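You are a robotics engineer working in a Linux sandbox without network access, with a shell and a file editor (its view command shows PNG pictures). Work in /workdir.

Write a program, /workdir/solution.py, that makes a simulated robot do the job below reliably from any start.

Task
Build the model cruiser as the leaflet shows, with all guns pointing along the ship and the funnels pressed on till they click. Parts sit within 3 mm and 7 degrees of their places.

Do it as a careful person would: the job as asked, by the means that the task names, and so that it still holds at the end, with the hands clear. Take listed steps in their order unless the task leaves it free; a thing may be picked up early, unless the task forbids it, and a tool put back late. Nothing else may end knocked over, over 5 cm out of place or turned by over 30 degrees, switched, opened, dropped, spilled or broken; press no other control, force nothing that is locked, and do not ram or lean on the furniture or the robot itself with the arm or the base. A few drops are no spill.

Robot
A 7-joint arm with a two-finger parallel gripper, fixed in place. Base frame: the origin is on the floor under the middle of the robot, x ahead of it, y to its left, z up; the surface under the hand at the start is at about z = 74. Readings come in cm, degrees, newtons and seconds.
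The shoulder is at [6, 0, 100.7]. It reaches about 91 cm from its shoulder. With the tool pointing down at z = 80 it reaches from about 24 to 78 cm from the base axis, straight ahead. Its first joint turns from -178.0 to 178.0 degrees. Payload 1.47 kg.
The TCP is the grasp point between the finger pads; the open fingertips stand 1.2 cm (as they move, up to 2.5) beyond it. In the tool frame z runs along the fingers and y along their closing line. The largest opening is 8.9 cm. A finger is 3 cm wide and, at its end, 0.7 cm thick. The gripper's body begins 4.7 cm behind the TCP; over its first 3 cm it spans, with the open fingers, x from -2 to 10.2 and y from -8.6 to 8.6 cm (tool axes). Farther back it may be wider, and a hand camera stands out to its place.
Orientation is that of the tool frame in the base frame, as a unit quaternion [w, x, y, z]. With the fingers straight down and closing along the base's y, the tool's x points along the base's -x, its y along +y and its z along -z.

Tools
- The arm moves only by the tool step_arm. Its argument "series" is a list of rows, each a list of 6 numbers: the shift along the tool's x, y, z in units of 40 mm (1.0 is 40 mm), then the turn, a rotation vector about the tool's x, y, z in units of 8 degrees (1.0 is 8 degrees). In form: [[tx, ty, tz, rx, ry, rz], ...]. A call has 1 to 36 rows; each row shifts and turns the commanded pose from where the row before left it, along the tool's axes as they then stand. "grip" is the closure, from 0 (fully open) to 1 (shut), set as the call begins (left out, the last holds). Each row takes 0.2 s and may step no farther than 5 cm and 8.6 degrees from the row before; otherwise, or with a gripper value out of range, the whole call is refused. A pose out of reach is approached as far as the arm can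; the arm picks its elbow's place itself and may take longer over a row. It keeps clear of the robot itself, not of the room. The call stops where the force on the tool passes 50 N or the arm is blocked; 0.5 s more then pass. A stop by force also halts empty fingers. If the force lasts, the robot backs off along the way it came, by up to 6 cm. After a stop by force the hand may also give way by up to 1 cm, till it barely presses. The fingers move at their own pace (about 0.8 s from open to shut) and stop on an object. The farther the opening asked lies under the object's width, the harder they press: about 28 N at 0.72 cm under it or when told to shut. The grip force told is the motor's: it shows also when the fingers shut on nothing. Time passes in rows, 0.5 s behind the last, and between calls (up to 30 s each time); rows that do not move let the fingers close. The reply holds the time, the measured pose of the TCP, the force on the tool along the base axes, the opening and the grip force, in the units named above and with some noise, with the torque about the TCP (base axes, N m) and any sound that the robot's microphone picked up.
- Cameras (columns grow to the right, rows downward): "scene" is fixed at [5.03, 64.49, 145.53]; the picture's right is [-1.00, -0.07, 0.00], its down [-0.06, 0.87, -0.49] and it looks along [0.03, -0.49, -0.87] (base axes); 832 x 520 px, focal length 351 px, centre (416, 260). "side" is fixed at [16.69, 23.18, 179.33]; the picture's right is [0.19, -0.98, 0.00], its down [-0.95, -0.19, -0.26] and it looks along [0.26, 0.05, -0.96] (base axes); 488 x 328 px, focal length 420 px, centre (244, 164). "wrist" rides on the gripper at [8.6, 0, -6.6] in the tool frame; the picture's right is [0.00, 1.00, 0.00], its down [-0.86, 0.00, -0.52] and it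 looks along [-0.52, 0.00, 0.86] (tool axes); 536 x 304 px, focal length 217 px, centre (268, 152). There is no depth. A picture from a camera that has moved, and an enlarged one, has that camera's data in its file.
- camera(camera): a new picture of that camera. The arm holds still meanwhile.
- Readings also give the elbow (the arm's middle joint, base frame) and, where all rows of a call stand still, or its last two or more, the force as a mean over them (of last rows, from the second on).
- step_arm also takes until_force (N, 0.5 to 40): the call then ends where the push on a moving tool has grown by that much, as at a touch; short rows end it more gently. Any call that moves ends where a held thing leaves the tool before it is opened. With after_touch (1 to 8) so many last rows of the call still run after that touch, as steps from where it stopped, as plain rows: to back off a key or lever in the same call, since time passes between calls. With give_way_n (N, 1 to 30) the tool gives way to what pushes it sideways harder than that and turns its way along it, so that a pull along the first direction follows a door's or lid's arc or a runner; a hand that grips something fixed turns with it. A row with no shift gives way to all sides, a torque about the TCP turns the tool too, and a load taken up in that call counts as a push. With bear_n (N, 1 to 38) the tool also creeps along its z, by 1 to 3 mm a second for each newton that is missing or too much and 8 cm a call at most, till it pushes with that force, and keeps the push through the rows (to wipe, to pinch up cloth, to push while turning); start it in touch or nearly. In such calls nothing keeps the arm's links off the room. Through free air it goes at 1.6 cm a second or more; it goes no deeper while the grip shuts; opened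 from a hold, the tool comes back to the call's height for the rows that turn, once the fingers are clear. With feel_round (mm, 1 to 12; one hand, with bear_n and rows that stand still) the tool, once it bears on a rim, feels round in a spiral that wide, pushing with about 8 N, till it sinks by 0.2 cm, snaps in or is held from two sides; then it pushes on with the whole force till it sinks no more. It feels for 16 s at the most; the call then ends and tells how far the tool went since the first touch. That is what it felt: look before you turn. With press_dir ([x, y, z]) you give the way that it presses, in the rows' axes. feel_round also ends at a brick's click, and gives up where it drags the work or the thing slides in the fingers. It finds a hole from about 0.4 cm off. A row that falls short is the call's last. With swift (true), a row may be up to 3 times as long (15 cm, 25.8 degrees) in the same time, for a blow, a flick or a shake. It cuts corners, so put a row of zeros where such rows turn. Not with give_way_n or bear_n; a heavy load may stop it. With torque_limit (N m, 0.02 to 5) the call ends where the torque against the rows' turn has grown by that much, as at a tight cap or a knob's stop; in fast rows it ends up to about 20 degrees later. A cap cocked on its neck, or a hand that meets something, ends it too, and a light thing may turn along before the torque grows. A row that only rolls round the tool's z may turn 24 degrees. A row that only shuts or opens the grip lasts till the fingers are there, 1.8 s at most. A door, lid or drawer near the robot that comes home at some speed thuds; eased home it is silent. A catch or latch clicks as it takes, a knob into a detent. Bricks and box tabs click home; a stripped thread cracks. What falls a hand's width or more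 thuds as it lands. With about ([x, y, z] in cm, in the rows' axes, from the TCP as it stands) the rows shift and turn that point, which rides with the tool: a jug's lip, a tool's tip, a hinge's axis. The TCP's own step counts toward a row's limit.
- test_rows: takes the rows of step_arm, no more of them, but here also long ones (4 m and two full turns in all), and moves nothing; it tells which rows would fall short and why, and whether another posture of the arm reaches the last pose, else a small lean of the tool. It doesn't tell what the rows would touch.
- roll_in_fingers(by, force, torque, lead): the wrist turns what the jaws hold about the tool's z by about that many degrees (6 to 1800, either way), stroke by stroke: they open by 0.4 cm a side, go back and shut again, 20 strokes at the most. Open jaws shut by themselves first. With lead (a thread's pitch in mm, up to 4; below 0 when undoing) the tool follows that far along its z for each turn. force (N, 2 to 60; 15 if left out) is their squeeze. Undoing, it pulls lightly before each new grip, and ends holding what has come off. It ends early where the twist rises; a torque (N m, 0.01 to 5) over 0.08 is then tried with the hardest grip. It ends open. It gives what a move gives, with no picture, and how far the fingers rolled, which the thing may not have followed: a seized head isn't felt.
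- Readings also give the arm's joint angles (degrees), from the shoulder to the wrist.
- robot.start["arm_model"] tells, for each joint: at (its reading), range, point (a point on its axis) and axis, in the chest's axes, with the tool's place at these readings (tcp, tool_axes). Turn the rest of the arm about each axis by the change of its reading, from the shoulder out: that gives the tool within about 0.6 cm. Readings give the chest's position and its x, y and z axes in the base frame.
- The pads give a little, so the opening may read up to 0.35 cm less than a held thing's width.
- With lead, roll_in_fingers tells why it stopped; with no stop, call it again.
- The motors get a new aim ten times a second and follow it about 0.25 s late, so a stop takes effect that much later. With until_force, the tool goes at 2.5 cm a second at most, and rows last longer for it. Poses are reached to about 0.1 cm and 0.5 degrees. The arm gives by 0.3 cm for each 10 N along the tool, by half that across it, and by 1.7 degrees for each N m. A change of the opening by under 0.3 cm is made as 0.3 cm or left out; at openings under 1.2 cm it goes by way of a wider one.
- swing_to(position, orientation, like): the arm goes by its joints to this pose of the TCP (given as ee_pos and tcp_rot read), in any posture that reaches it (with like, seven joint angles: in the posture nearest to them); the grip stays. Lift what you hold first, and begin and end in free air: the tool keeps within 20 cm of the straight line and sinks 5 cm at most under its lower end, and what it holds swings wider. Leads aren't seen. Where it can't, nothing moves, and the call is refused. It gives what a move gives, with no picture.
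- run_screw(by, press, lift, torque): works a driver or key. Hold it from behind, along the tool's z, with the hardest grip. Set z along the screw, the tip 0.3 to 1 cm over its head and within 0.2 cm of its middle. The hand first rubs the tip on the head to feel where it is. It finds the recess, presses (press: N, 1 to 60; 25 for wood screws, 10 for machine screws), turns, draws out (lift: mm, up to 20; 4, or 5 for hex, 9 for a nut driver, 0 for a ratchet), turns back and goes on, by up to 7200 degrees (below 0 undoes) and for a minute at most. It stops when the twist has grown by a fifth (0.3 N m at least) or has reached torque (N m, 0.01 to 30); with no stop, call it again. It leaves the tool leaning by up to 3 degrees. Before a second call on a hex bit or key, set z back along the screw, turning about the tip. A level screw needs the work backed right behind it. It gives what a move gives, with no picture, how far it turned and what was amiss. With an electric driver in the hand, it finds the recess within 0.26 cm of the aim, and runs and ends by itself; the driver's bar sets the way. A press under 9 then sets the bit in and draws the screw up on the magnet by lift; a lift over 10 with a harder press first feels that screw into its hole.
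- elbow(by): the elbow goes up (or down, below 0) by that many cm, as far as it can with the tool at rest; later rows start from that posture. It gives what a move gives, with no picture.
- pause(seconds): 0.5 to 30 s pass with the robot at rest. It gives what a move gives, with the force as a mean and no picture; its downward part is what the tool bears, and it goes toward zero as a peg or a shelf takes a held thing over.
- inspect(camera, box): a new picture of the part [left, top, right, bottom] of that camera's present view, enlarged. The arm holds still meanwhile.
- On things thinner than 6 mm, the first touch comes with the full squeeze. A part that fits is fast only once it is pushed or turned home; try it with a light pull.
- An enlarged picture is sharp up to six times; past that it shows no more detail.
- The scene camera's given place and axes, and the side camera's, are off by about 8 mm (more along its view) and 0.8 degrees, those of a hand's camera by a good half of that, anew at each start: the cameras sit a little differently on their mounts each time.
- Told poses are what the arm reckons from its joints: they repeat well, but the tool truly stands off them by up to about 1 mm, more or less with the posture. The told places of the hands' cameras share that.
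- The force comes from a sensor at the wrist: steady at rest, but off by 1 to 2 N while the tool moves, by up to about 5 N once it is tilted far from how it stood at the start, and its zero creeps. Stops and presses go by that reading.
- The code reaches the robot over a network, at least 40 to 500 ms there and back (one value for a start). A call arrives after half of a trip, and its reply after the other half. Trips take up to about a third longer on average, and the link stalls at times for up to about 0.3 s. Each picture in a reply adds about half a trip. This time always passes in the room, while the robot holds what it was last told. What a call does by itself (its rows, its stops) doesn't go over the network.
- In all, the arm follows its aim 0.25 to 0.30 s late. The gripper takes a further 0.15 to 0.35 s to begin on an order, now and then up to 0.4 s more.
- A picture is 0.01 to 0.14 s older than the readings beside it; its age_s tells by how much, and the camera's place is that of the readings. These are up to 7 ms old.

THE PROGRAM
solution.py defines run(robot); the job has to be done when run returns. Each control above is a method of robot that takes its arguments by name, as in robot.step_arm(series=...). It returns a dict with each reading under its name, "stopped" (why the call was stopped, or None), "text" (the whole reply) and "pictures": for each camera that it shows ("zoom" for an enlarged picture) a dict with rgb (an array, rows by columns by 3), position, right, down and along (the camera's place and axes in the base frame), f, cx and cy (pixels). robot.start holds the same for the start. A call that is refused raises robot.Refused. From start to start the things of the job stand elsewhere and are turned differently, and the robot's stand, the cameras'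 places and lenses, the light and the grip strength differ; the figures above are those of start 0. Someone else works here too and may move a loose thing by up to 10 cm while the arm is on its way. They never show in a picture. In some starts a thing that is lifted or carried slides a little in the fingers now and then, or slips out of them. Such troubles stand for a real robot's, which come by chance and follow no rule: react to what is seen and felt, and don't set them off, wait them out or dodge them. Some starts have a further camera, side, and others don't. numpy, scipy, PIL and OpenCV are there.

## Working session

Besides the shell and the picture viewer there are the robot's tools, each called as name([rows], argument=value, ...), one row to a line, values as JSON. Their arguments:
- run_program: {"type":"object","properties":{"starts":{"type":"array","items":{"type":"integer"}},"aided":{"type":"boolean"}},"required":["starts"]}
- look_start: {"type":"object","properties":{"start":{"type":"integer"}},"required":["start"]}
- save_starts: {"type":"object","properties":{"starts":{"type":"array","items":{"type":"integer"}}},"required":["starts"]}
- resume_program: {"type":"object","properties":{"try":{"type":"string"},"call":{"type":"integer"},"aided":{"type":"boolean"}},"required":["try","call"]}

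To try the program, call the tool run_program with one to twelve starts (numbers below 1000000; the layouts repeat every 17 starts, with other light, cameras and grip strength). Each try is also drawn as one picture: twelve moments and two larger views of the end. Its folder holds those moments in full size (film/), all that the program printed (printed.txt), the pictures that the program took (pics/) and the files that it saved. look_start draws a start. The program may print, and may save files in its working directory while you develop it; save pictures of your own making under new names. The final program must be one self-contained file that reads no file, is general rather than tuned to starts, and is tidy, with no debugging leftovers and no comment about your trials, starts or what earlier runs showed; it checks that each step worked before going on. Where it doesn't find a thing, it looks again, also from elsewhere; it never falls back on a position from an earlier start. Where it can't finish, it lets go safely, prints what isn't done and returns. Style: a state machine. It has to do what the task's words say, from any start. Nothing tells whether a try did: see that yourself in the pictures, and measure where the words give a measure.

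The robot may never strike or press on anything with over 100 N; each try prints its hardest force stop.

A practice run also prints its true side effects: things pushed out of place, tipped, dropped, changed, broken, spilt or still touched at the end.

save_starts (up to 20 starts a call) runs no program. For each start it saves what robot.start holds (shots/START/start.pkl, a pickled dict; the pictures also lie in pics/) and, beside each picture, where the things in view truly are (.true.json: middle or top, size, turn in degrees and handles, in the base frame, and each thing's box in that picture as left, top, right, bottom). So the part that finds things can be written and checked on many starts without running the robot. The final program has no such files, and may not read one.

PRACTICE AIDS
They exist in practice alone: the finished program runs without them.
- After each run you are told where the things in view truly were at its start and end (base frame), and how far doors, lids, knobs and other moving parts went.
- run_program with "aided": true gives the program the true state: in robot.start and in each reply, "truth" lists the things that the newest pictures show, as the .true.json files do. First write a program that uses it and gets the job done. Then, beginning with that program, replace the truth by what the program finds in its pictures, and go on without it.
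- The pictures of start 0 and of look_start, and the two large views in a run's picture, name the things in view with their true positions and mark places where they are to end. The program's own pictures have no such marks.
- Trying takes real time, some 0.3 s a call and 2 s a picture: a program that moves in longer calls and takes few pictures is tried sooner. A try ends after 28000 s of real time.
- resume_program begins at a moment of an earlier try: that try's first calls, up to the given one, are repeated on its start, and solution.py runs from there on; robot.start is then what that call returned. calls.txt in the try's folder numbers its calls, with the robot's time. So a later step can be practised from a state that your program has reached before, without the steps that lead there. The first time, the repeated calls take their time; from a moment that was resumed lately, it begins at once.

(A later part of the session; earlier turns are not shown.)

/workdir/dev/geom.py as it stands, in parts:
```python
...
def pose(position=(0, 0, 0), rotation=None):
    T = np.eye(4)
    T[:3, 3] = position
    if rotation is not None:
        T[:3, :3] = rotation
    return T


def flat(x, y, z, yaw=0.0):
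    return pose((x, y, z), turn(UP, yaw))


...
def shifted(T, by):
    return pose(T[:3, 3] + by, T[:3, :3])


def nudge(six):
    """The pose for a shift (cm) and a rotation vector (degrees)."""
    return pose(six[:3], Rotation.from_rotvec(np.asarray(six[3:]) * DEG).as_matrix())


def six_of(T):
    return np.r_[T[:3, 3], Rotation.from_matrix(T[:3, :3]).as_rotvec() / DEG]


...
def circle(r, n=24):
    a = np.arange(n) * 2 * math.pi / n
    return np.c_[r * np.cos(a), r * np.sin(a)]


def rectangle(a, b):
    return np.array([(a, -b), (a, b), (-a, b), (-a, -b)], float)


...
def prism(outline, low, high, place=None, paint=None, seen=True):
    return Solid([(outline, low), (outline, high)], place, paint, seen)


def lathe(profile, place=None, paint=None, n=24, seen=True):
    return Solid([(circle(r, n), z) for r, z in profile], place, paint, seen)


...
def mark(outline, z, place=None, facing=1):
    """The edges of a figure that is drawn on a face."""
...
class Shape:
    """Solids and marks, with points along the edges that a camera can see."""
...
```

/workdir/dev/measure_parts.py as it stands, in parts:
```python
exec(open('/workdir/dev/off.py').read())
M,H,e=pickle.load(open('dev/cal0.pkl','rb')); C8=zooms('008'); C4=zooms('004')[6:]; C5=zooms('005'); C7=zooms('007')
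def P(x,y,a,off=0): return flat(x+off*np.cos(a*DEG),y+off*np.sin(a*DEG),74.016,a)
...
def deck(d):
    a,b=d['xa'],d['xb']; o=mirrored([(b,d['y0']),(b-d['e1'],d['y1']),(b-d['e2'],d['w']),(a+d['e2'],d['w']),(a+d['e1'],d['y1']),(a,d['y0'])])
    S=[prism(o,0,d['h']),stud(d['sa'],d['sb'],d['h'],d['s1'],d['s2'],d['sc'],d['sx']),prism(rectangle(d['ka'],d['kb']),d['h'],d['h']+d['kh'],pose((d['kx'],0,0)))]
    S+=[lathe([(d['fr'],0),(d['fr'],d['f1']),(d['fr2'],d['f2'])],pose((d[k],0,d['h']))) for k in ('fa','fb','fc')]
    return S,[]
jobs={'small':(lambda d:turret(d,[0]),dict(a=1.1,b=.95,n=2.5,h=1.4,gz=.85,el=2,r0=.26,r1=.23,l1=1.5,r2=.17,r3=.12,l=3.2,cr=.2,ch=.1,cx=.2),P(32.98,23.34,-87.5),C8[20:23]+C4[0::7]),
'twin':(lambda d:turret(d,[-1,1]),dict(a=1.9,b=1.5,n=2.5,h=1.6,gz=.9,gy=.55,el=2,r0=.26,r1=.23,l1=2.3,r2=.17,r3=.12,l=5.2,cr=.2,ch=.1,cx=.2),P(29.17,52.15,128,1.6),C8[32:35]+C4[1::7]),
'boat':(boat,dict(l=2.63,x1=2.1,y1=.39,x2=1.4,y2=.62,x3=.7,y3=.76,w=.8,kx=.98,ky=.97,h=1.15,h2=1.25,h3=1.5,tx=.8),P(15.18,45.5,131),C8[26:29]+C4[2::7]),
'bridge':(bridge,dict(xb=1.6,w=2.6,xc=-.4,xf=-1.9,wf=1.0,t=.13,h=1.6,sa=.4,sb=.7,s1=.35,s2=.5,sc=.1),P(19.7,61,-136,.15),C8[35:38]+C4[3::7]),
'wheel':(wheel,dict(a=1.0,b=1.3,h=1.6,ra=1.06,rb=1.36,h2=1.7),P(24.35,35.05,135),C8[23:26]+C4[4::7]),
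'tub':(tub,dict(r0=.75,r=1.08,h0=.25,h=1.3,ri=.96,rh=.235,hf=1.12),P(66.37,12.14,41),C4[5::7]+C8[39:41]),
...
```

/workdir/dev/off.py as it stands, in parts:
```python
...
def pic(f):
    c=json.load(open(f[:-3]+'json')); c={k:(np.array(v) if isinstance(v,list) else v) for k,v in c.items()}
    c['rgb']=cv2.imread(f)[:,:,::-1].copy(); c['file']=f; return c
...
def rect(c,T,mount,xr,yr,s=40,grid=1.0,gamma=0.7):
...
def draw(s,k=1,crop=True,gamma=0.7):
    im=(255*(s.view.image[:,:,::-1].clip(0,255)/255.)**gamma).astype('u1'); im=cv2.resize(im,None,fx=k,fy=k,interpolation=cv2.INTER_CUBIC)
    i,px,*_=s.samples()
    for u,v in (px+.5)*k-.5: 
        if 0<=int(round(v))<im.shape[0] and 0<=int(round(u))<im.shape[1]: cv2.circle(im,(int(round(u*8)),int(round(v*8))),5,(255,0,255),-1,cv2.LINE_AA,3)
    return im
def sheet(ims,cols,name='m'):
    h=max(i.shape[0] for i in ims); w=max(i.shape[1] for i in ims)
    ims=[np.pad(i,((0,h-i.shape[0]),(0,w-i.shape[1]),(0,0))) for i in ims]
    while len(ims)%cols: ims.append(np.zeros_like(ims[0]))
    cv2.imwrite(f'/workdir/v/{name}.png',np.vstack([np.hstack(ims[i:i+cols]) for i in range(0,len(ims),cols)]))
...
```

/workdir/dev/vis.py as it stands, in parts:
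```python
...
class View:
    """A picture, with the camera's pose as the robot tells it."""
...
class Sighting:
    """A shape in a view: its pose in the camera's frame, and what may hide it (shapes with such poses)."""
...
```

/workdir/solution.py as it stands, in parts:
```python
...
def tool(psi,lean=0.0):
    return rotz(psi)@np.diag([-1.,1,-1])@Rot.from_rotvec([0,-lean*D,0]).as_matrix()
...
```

View /workdir/v/m.png

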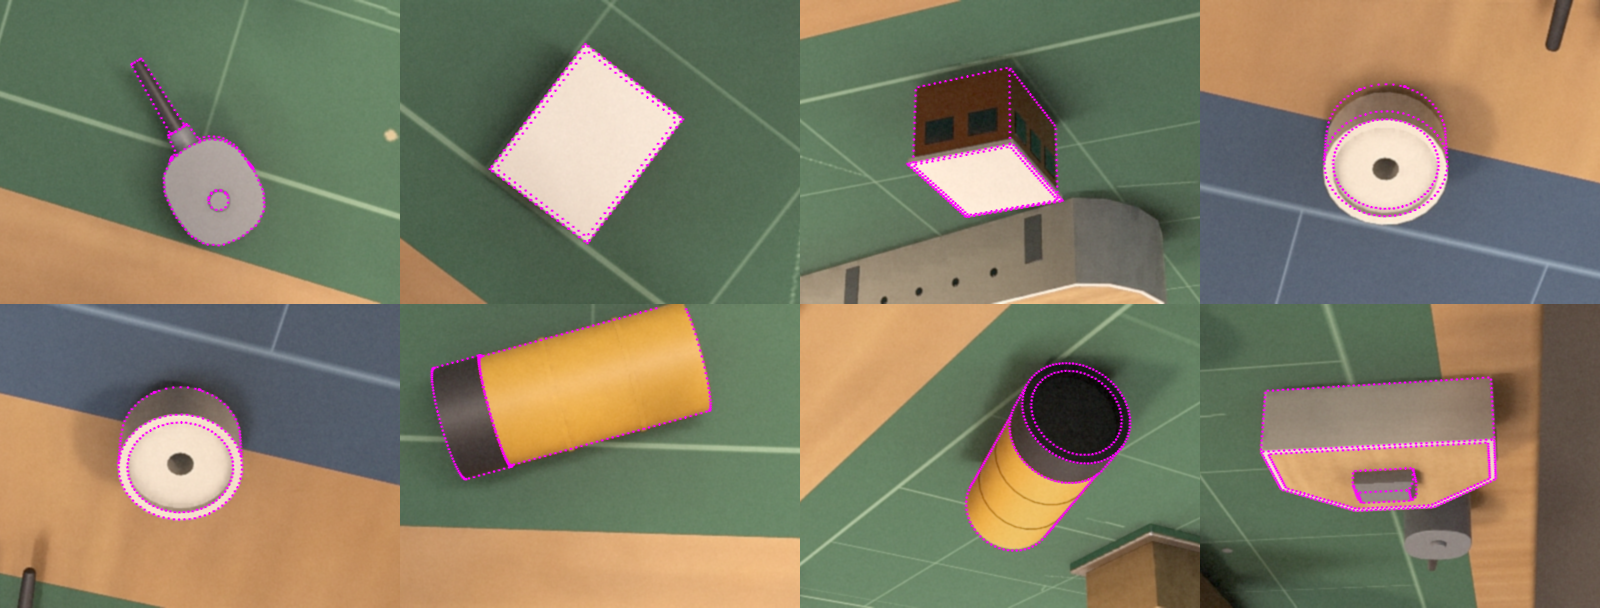

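View /workdir/v/m2.png

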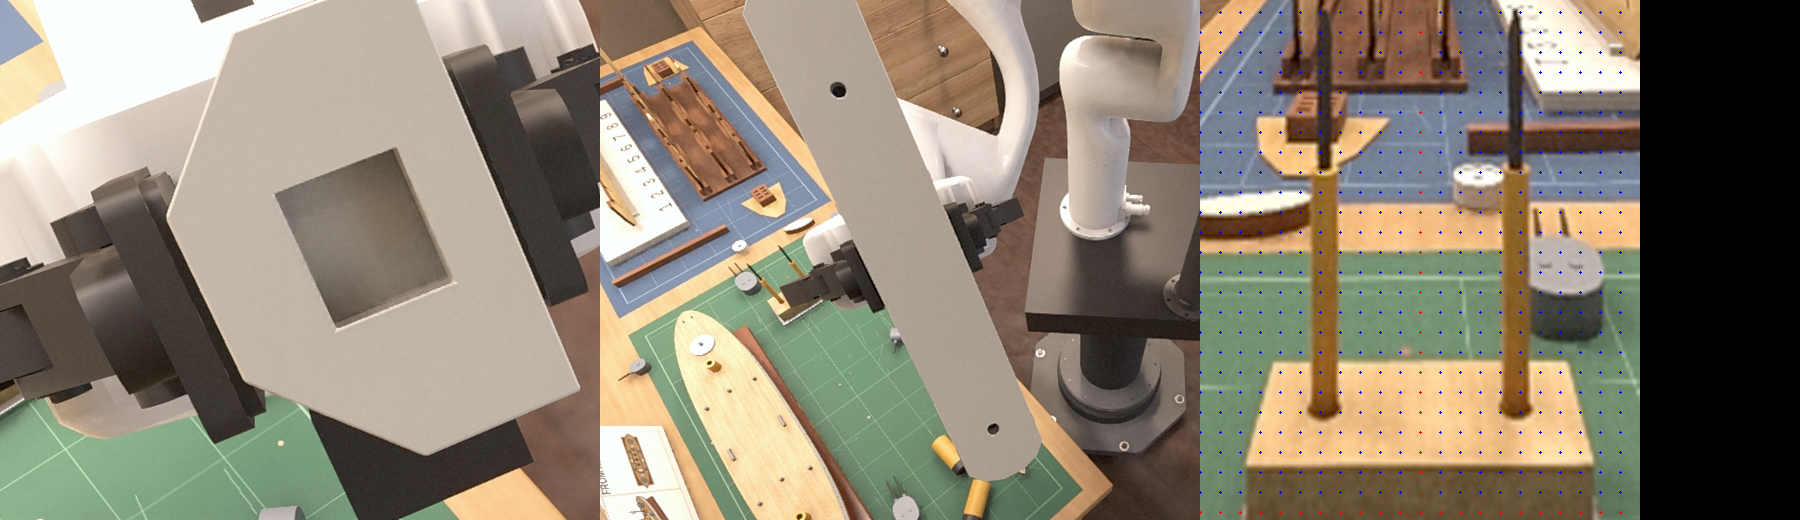

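```bash
cd /workdir
cat > /tmp/t.py <<'EOF'
src=open('/workdir/dev/measure_parts.py').read()
exec(src[:src.index('ims=[]')])
def holder(d):
    S=[prism(rectangle(d['a'],d['b']),d['h0'],d['h']),prism(rectangle(d['pa'],d['pb']),0,d['h0'])]; Mk=[]
    for y in (-1,1):
        g=pose((d['x%d'%y],d['y%d'%y],0.4)); S+=[lathe([(d['r'],d['h']-.4),(d['r'],d['sh'])],g,n=16),lathe([(d['r2'],d['sh']),(d['r2'],d['t1']),(d['r3'],d['t'])],g,n=16)]
        Mk+=[mark(circle(d['rh']),d['h'],pose((0,y*d['hy'],0)))]
    return S,Mk
jobs['holder']=(holder,{'a':1.5,'b':4.0,'h':2.6,'h0':.3,'pa':1.7,'pb':4.2,'r':.34,'sh':8.1,'r2':.2,'t1':11.6,'t':12.2,'r3':.08,'rh':.42,'hy':2.4,'x-1':0,'x1':0,'y-1':-2.4,'y1':2.4},P(52.6,21.98,-44),C5[19:22]+[C5[5],C5[6]])
jobs['tub']=(tub,dict(r0=.75,r=1.1,h0=.3,h=1.3,ri=.95,rh=.235,hf=1.1),P(66.36,12.14,41),C4[5::7]+C8[39:41])
ims=[]
for name,rs in (('tub',[.1,.05]),('holder',[.4,.2,.1])):
    build,d0,T0,C=jobs[name]; V=[View(c) for c in C]; keys=list(d0); cnt=Shape(*build(d0)).counts; cache={}
    def model(p):
        k=tuple(p[4:4+len(keys)])
        if k not in cache: cache[k]=Shape(*build({n:d0[n]+v for n,v in zip(keys,k)}),counts=cnt)
        T=T0@flat(*p[:4]); e=p[4+len(keys):].reshape(-1,3)
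        return [Sighting(v,cache[k],inv(shifted(v.told,e[i])@M)@T) for i,v in enumerate(V)]
    F0=Fit(model,[.3,.3,.015,3]+[.002 if name=='tub' or k not in('a','b','h','pa','pb') else .2 for k in keys]+[.002]*(3*len(V)),rs)
    F=Fit(model,[.3,.3,.015,3]+[.15]*len(keys)+[.02]*(3*len(V)),[.06,.05,.04,.04] if name=='tub' else [.15,.1,.1,.06,.06],F0.values); p=F.values
    print(name,six_of(T0@flat(*p[:4])),round(F.match,2),{n:round(float(d0[n]+v),3) for n,v in zip(keys,p[4:])})
    S=model(p); ims+=[draw(S[i])[:,68:468] for i in (1,2)]
# deckhouse holes by cross ratio along the centre line
Sx=[c for c in C7 if c['rgb'].shape[0]==520]; V=[View(Sx[i]) for i in (12,14,15)]
d=dict(jobs['deck'][1],xa=-11.17,xb=11.17,y0=.55,y1=1.3,w=1.94,h=2.19)
obj=np.array([(-10.17,1.94,0),(10.17,1.94,0),(10.17,-1.94,0),(-6.1,0,0),(9.4,0,0)]); 
c=Sx[12]; K=np.array([[c['f'],0,c['cx']],[0,c['f'],c['cy']],[0,0,1]])
best=None
for sg in (1,-1):
    px=np.array([(745,15),(966,473),(1041,441),(838,90),(993,429)],float)-(600-116,0)
    ok,rv,tv=cv2.solvePnP(obj*(1,sg,1),px,K,None,flags=cv2.SOLVEPNP_IPPE); T=pose(tv.ravel(),cv2.Rodrigues(rv)[0])
    if inv(T)[2,3]<0: best=T
cnt=[None]
def model(p):
    s=Shape([deck(d)[0][0]],[mark(circle(.27+p[8]),0,pose((x,0,0)),-1) for x in (-6.1+p[6],9.4+p[7])],counts=cnt[0]); cnt[0]=s.counts
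    return [Sighting(v,s,best@nudge(p[:6])) for v in V]
F=Fit(model,[1,1,2,5,5,5,.5,.5,.05],[.5,.4,.3,.2,.1,.06,.05]); print('holes',F.values[6:]+(-6.1,9.4,.27),F.match)
ims+=[cv2.resize(draw(s),(400,250)) for s in model(F.values)]
sheet(ims,4)
EOF
python3 /tmp/t.py
```

```text
tub [66.379 12.085 74.014  0.     0.    40.764] 0.67 {'r0': 0.773, 'r': 1.109, 'h0': 0.213, 'h': 1.219, 'ri': 0.948, 'rh': 0.235, 'hf': 1.1}
holder [ 52.589  21.941  74.016   0.      0.    -44.275] 0.83 {'a': 1.799, 'b': 3.996, 'h': 2.499, 'h0': 0.321, 'pa': 1.795, 'pb': 4.354, 'r': 0.346, 'sh': 8.195, 'r2': 0.189, 't1': 11.606, 't': 12.199, 'r3': 0.069, 'rh': 0.423, 'hy': 2.404, 'x-1': -0.045, 'x1': -0.013, 'y-1': -2.395, 'y1': 2.401}
holes [-6.981  8.517  0.289] 0.7228848187902913
```

View /workdir/v/m.png

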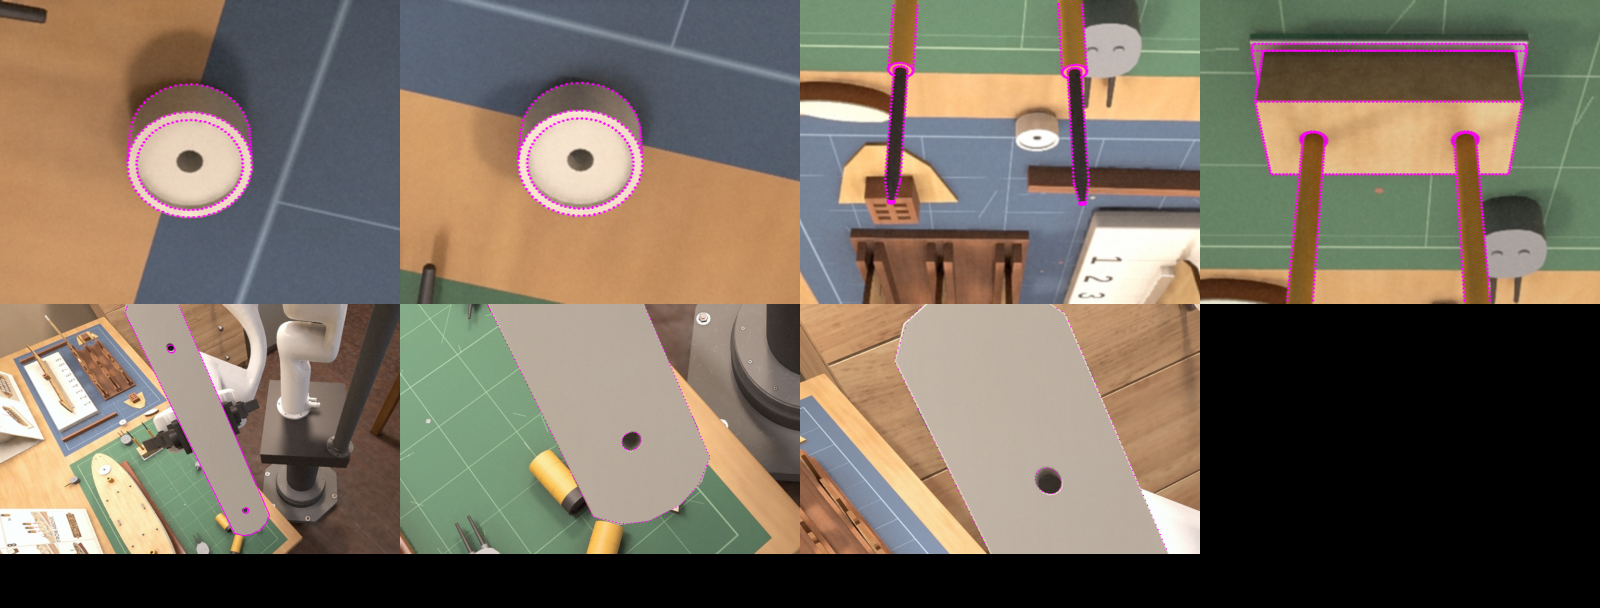

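```bash
cd /workdir
cat > /tmp/t.py <<'EOF'
exec(open('/workdir/dev/off.py').read())
ims=[]
for s in range(17):
    th=[t for f in glob.glob(f'shots/{s}/pics/*.true.json') for t in json.load(open(f))['things']]
    h=[t for t in th if 'hull' in t['name']][0]; T=flat(*h['centre'][:2],74,h['yaw'])
    c=pic(f'shots/{s}/pics/000_%s.png'%('scene' if s in (0,3,5,7,8,9,10,11,12,13,14,15) else 'side'))
    o=rect(c,T,np.eye(4),(-40,60),(-38,26),4,10,1.0); cv2.putText(o,str(s),(2,14),0,.5,(255,0,255),2); ims.append(o)
    if s in(4,):ims.pop()
sheet(ims,4)
EOF
python3 /tmp/t.py
```

```text
(no output)
```

View /workdir/v/m.png

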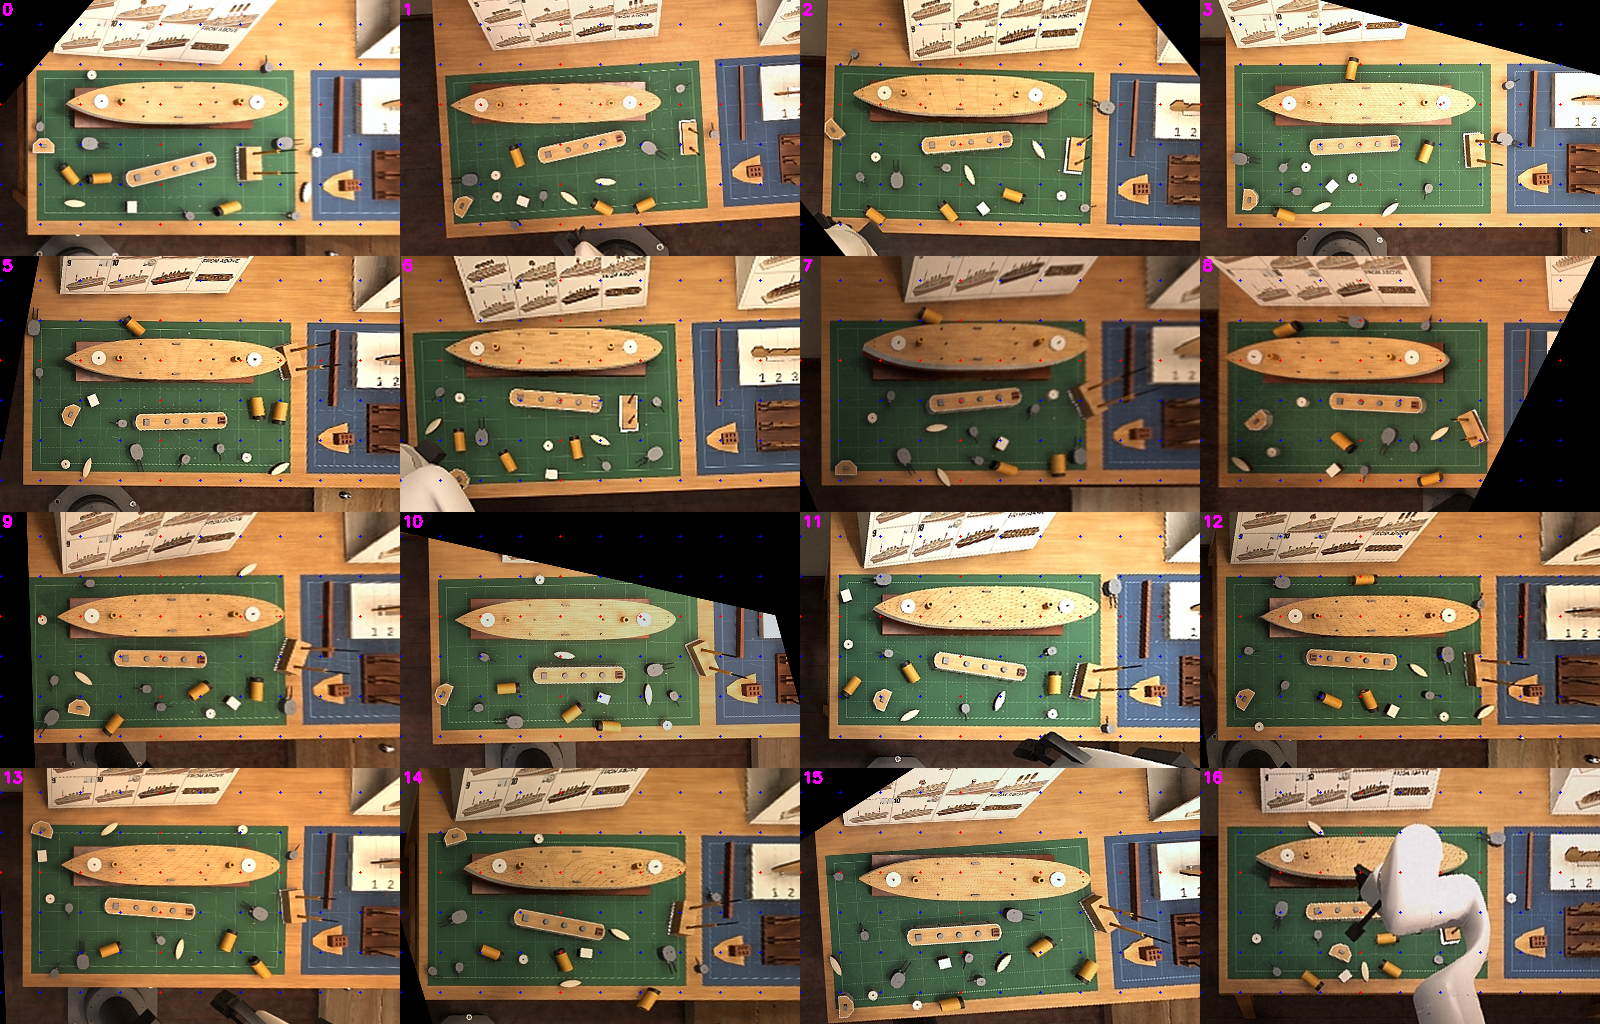

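```bash
cd /workdir && ls -la . dev runs v 2>/dev/null | head -100 && cat dev/head.py dev/geom.py
```

```text
.:
total 48
drwxr-xr-x  8 agent agent 4096 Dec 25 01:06 .
drwxr-xr-x 22 root  root  4096 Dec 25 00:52 ..
drwxr-xr-x  2 agent agent 4096 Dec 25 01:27 dev
drwxr-xr-x  2 agent agent 4096 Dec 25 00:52 pics
drwxr-xr-x  9 agent agent 4096 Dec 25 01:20 runs
drwxr-xr-x 19 agent agent 4096 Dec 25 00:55 shots
-rw-r--r--  1 agent agent 4969 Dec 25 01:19 solution.py
drwxr-xr-x  3 agent agent 4096 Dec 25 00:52 start0
drwxr-xr-x  2 agent agent 4096 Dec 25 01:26 v

dev:
total 56
drwxr-xr-x 2 agent agent 4096 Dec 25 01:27 .
drwxr-xr-x 8 agent agent 4096 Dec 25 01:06 ..
-rw-r--r-- 1 agent agent 1267 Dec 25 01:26 cal0.pkl
-rw-r--r-- 1 agent agent 2504 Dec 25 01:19 e1.py
-rw-r--r-- 1 agent agent 6689 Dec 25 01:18 geom.py
-rw-r--r-- 1 agent agent  132 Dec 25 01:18 head.py
-rw-r--r-- 1 agent agent 4562 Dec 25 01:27 measure_parts.py
-rw-r--r-- 1 agent agent  585 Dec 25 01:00 mont.py
-rw-r--r-- 1 agent agent 2097 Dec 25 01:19 off.py
-rw-r--r-- 1 agent agent 6506 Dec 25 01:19 vis.py
-rw-r--r-- 1 agent agent 2465 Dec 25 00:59 xlib.py

runs:
total 36
drwxr-xr-x 9 agent agent 4096 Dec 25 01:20 .
drwxr-xr-x 8 agent agent 4096 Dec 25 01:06 ..
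drwxr-xr-x 4 agent agent 4096 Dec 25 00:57 002_start1
drwxr-xr-x 4 agent agent 4096 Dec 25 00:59 003_start0
drwxr-xr-x 4 agent agent 4096 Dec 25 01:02 004_start0
drwxr-xr-x 4 agent agent 4096 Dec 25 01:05 005_start0
drwxr-xr-x 4 agent agent 4096 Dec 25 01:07 006_start0
drwxr-xr-x 4 agent agent 4096 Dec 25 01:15 007_start0
drwxr-xr-x 4 agent agent 4096 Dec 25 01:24 008_start0

v:
total 17708
drwxr-xr-x 2 agent agent    4096 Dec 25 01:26 .
drwxr-xr-x 8 agent agent    4096 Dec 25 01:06 ..
-rw-r--r-- 1 agent agent  708805 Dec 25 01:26 a.png
-rw-r--r-- 1 agent agent 2862712 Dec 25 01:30 m.png
-rw-r--r-- 1 agent agent 1239694 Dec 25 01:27 m2.png
-rw-r--r-- 1 agent agent 1523455 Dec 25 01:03 m3.png
-rw-r--r-- 1 agent agent 4234993 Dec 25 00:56 sc0.png
-rw-r--r-- 1 agent agent 4042030 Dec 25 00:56 sc1.png
-rw-r--r-- 1 agent agent 3502113 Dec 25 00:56 sc2.png
import itertools
import math

import cv2
import numpy as np
from scipy import ndimage
from scipy.spatial.transform import Rotation

# ---------------------------------------------------------------- geometry

DEG = math.pi / 180
UP = np.array([0.0, 0.0, 1.0])


def unit(v):
    v = np.asarray(v, float)
    return v / (np.linalg.norm(v, axis=-1, keepdims=True) + 1e-12)


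def turn(axis, degrees):
    return Rotation.from_rotvec(unit(axis) * degrees * DEG).as_matrix()


def pose(position=(0, 0, 0), rotation=None):
    T = np.eye(4)
    T[:3, 3] = position
    if rotation is not None:
        T[:3, :3] = rotation
    return T


def flat(x, y, z, yaw=0.0):
    return pose((x, y, z), turn(UP, yaw))


def inv(T):
    return pose(-T[:3, :3].T @ T[:3, 3], T[:3, :3].T)


def apply(T, points):
    return np.asarray(points, float) @ T[:3, :3].T + T[:3, 3]


def shifted(T, by):
    return pose(T[:3, 3] + by, T[:3, :3])


def nudge(six):
    """The pose for a shift (cm) and a rotation vector (degrees)."""
    return pose(six[:3], Rotation.from_rotvec(np.asarray(six[3:]) * DEG).as_matrix())


def six_of(T):
    return np.r_[T[:3, 3], Rotation.from_matrix(T[:3, :3]).as_rotvec() / DEG]


def heading(v):
    return math.atan2(v[1], v[0]) / DEG


def angle(a, b):
    return math.acos(float(np.clip(unit(a) @ unit(b), -1, 1))) / DEG


def wrap(degrees):
    return (degrees + 180.0) % 360.0 - 180.0


def circle(r, n=24):
    a = np.arange(n) * 2 * math.pi / n
    return np.c_[r * np.cos(a), r * np.sin(a)]


def rectangle(a, b):
    return np.array([(a, -b), (a, b), (-a, b), (-a, -b)], float)


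def mirrored(half):
    """A closed outline from its half with y >= 0, given from +x to -x."""
    return np.array(list(half) + [(x, -y) for x, y in half[::-1] if y > 0], float)


class Solid:
    """A convex body made of outlines stacked along z, with its edges and face planes."""

    def __init__(self, layers, place=None, paint=None, seen=True):
        rings = np.array([np.c_[xy, np.full(len(xy), z)] for xy, z in layers])
        after = np.roll(rings, -1, axis=1)
        side = unit(np.cross(after[1:] - rings[:-1], rings[1:] - after[:-1]))
        cap = np.broadcast_to(UP, (1,) + side.shape[1:])
        level = np.concatenate([-cap, side, cap])
        edges = [np.stack([rings, after, level[:-1], level[1:]], 2),
                 np.stack([rings[:-1], rings[1:], side, np.roll(side, 1, axis=1)], 2)]
        edges = np.concatenate([e.reshape(-1, 4, 3) for e in edges])
        normals = np.concatenate([side.reshape(-1, 3), [-UP, UP]])
        place = np.eye(4) if place is None else place
        self.edges = edges @ place[:3, :3].T
        self.edges[:, :2] += place[:3, 3]
        self.corners = apply(place, rings.reshape(-1, 3))
        self.normals = normals @ place[:3, :3].T
        self.offsets = (self.corners @ self.normals.T).max(0)
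        self.low, self.high = self.corners.min(0), self.corners.max(0)
        self.paint, self.seen = paint, seen

    def gap(self, points):
        """A lower bound of the distance to each point, below 0 inside."""
        return (points @ self.normals.T - self.offsets).max(1)

    def hides(self, eye, points):
        ray = eye - points
        near, far = (self.low - 0.01 - points) / (ray + 1e-9), (self.high + 0.01 - points) / (ray + 1e-9)
        maybe = np.minimum(near, far).max(1).clip(0) < np.maximum(near, far).min(1).clip(None, 1)
        if maybe.any():
            rate = ray[maybe] @ self.normals.T + 1e-9
            t = (self.offsets - 0.012 - points[maybe] @ self.normals.T) / rate
            maybe[maybe] = np.where(rate < 0, t, 0).max(1).clip(0) < np.where(rate > 0, t, 1).min(1).clip(None, 1)
        return maybe


def prism(outline, low, high, place=None, paint=None, seen=True):
    return Solid([(outline, low), (outline, high)], place, paint, seen)


def lathe(profile, place=None, paint=None, n=24, seen=True):
    return Solid([(circle(r, n), z) for r, z in profile], place, paint, seen)


def box(low, high, paint=None, seen=False):
    (x0, y0, z0), (x1, y1, z1) = np.minimum(low, high), np.maximum(low, high)
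    return prism(np.array([(x1, y0), (x1, y1), (x0, y1), (x0, y0)]), z0, z1, None, paint, seen)


def mark(outline, z, place=None, facing=1):
    """The edges of a figure that is drawn on a face."""
    ring = np.c_[outline, np.full(len(outline), z)]
    normal = np.broadcast_to(facing * UP, ring.shape)
    edges = np.stack([ring, np.roll(ring, -1, axis=0), normal, normal], 1)
    if place is not None:
        edges = edges @ place[:3, :3].T
        edges[:, :2] += place[:3, 3]
    return edges


class Shape:
    """Solids and marks, with points along the edges that a camera can see."""

    def __init__(self, solids, marks=(), spacing=0.12, counts=None):
        self.solids = solids
        self.corners = np.concatenate([s.corners for s in solids])
        self.low, self.high = self.corners.min(0), self.corners.max(0)
        edges = np.concatenate([s.edges for s in solids if s.seen] + list(marks) + [np.zeros((0, 4, 3))])
        run = edges[:, 1] - edges[:, 0]
        self.counts = np.ceil(np.linalg.norm(run, axis=1) / spacing).astype(int) if counts is None else counts
        index = np.repeat(np.arange(len(edges)), self.counts)
        share = (np.arange(len(index)) - (np.cumsum(self.counts) - self.counts)[index] + 0.5) / self.counts[index]
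        self.points = edges[index, 0] + run[index] * share[:, None]
        self.tangents = unit(run[index])
        self.lengths = np.linalg.norm(run[index], axis=1) / self.counts[index]
        self.faces = edges[index, 2:]
        bend = (self.faces[:, 0] * self.faces[:, 1]).sum(1)
        self.sharp = (bend < 0.6) | (bend > 0.999999)

    def hides(self, eye, points):
        hidden = np.zeros(len(points), bool)
        for solid in self.solids:
            hidden |= solid.hides(eye, points)
        return hidden

    def visible(self, eye):
        """Indices of the edge points in sight from eye (in the shape's frame)."""
        front = np.einsum('nkj,nj->nk', self.faces, eye - self.points) > 0
        index = np.flatnonzero((front[:, 0] ^ front[:, 1]) | (front.all(1) & self.sharp))
        return index[~self.hides(eye, self.points[index])]

    def gap(self, points, within=2.0):
        """The least distance to the points, as far as it is under within."""
        least = within
        points = points[((points > self.low - within) & (points < self.high + within)).all(1)]
        for solid in self.solids if len(points) else ():
            near = points[((points > solid.low - least) & (points < solid.high + least)).all(1)] \
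                if least > 0 else points[((points > solid.low) & (points < solid.high)).all(1)]
            if len(near):
                least = min(least, solid.gap(near).min())
        return least
```

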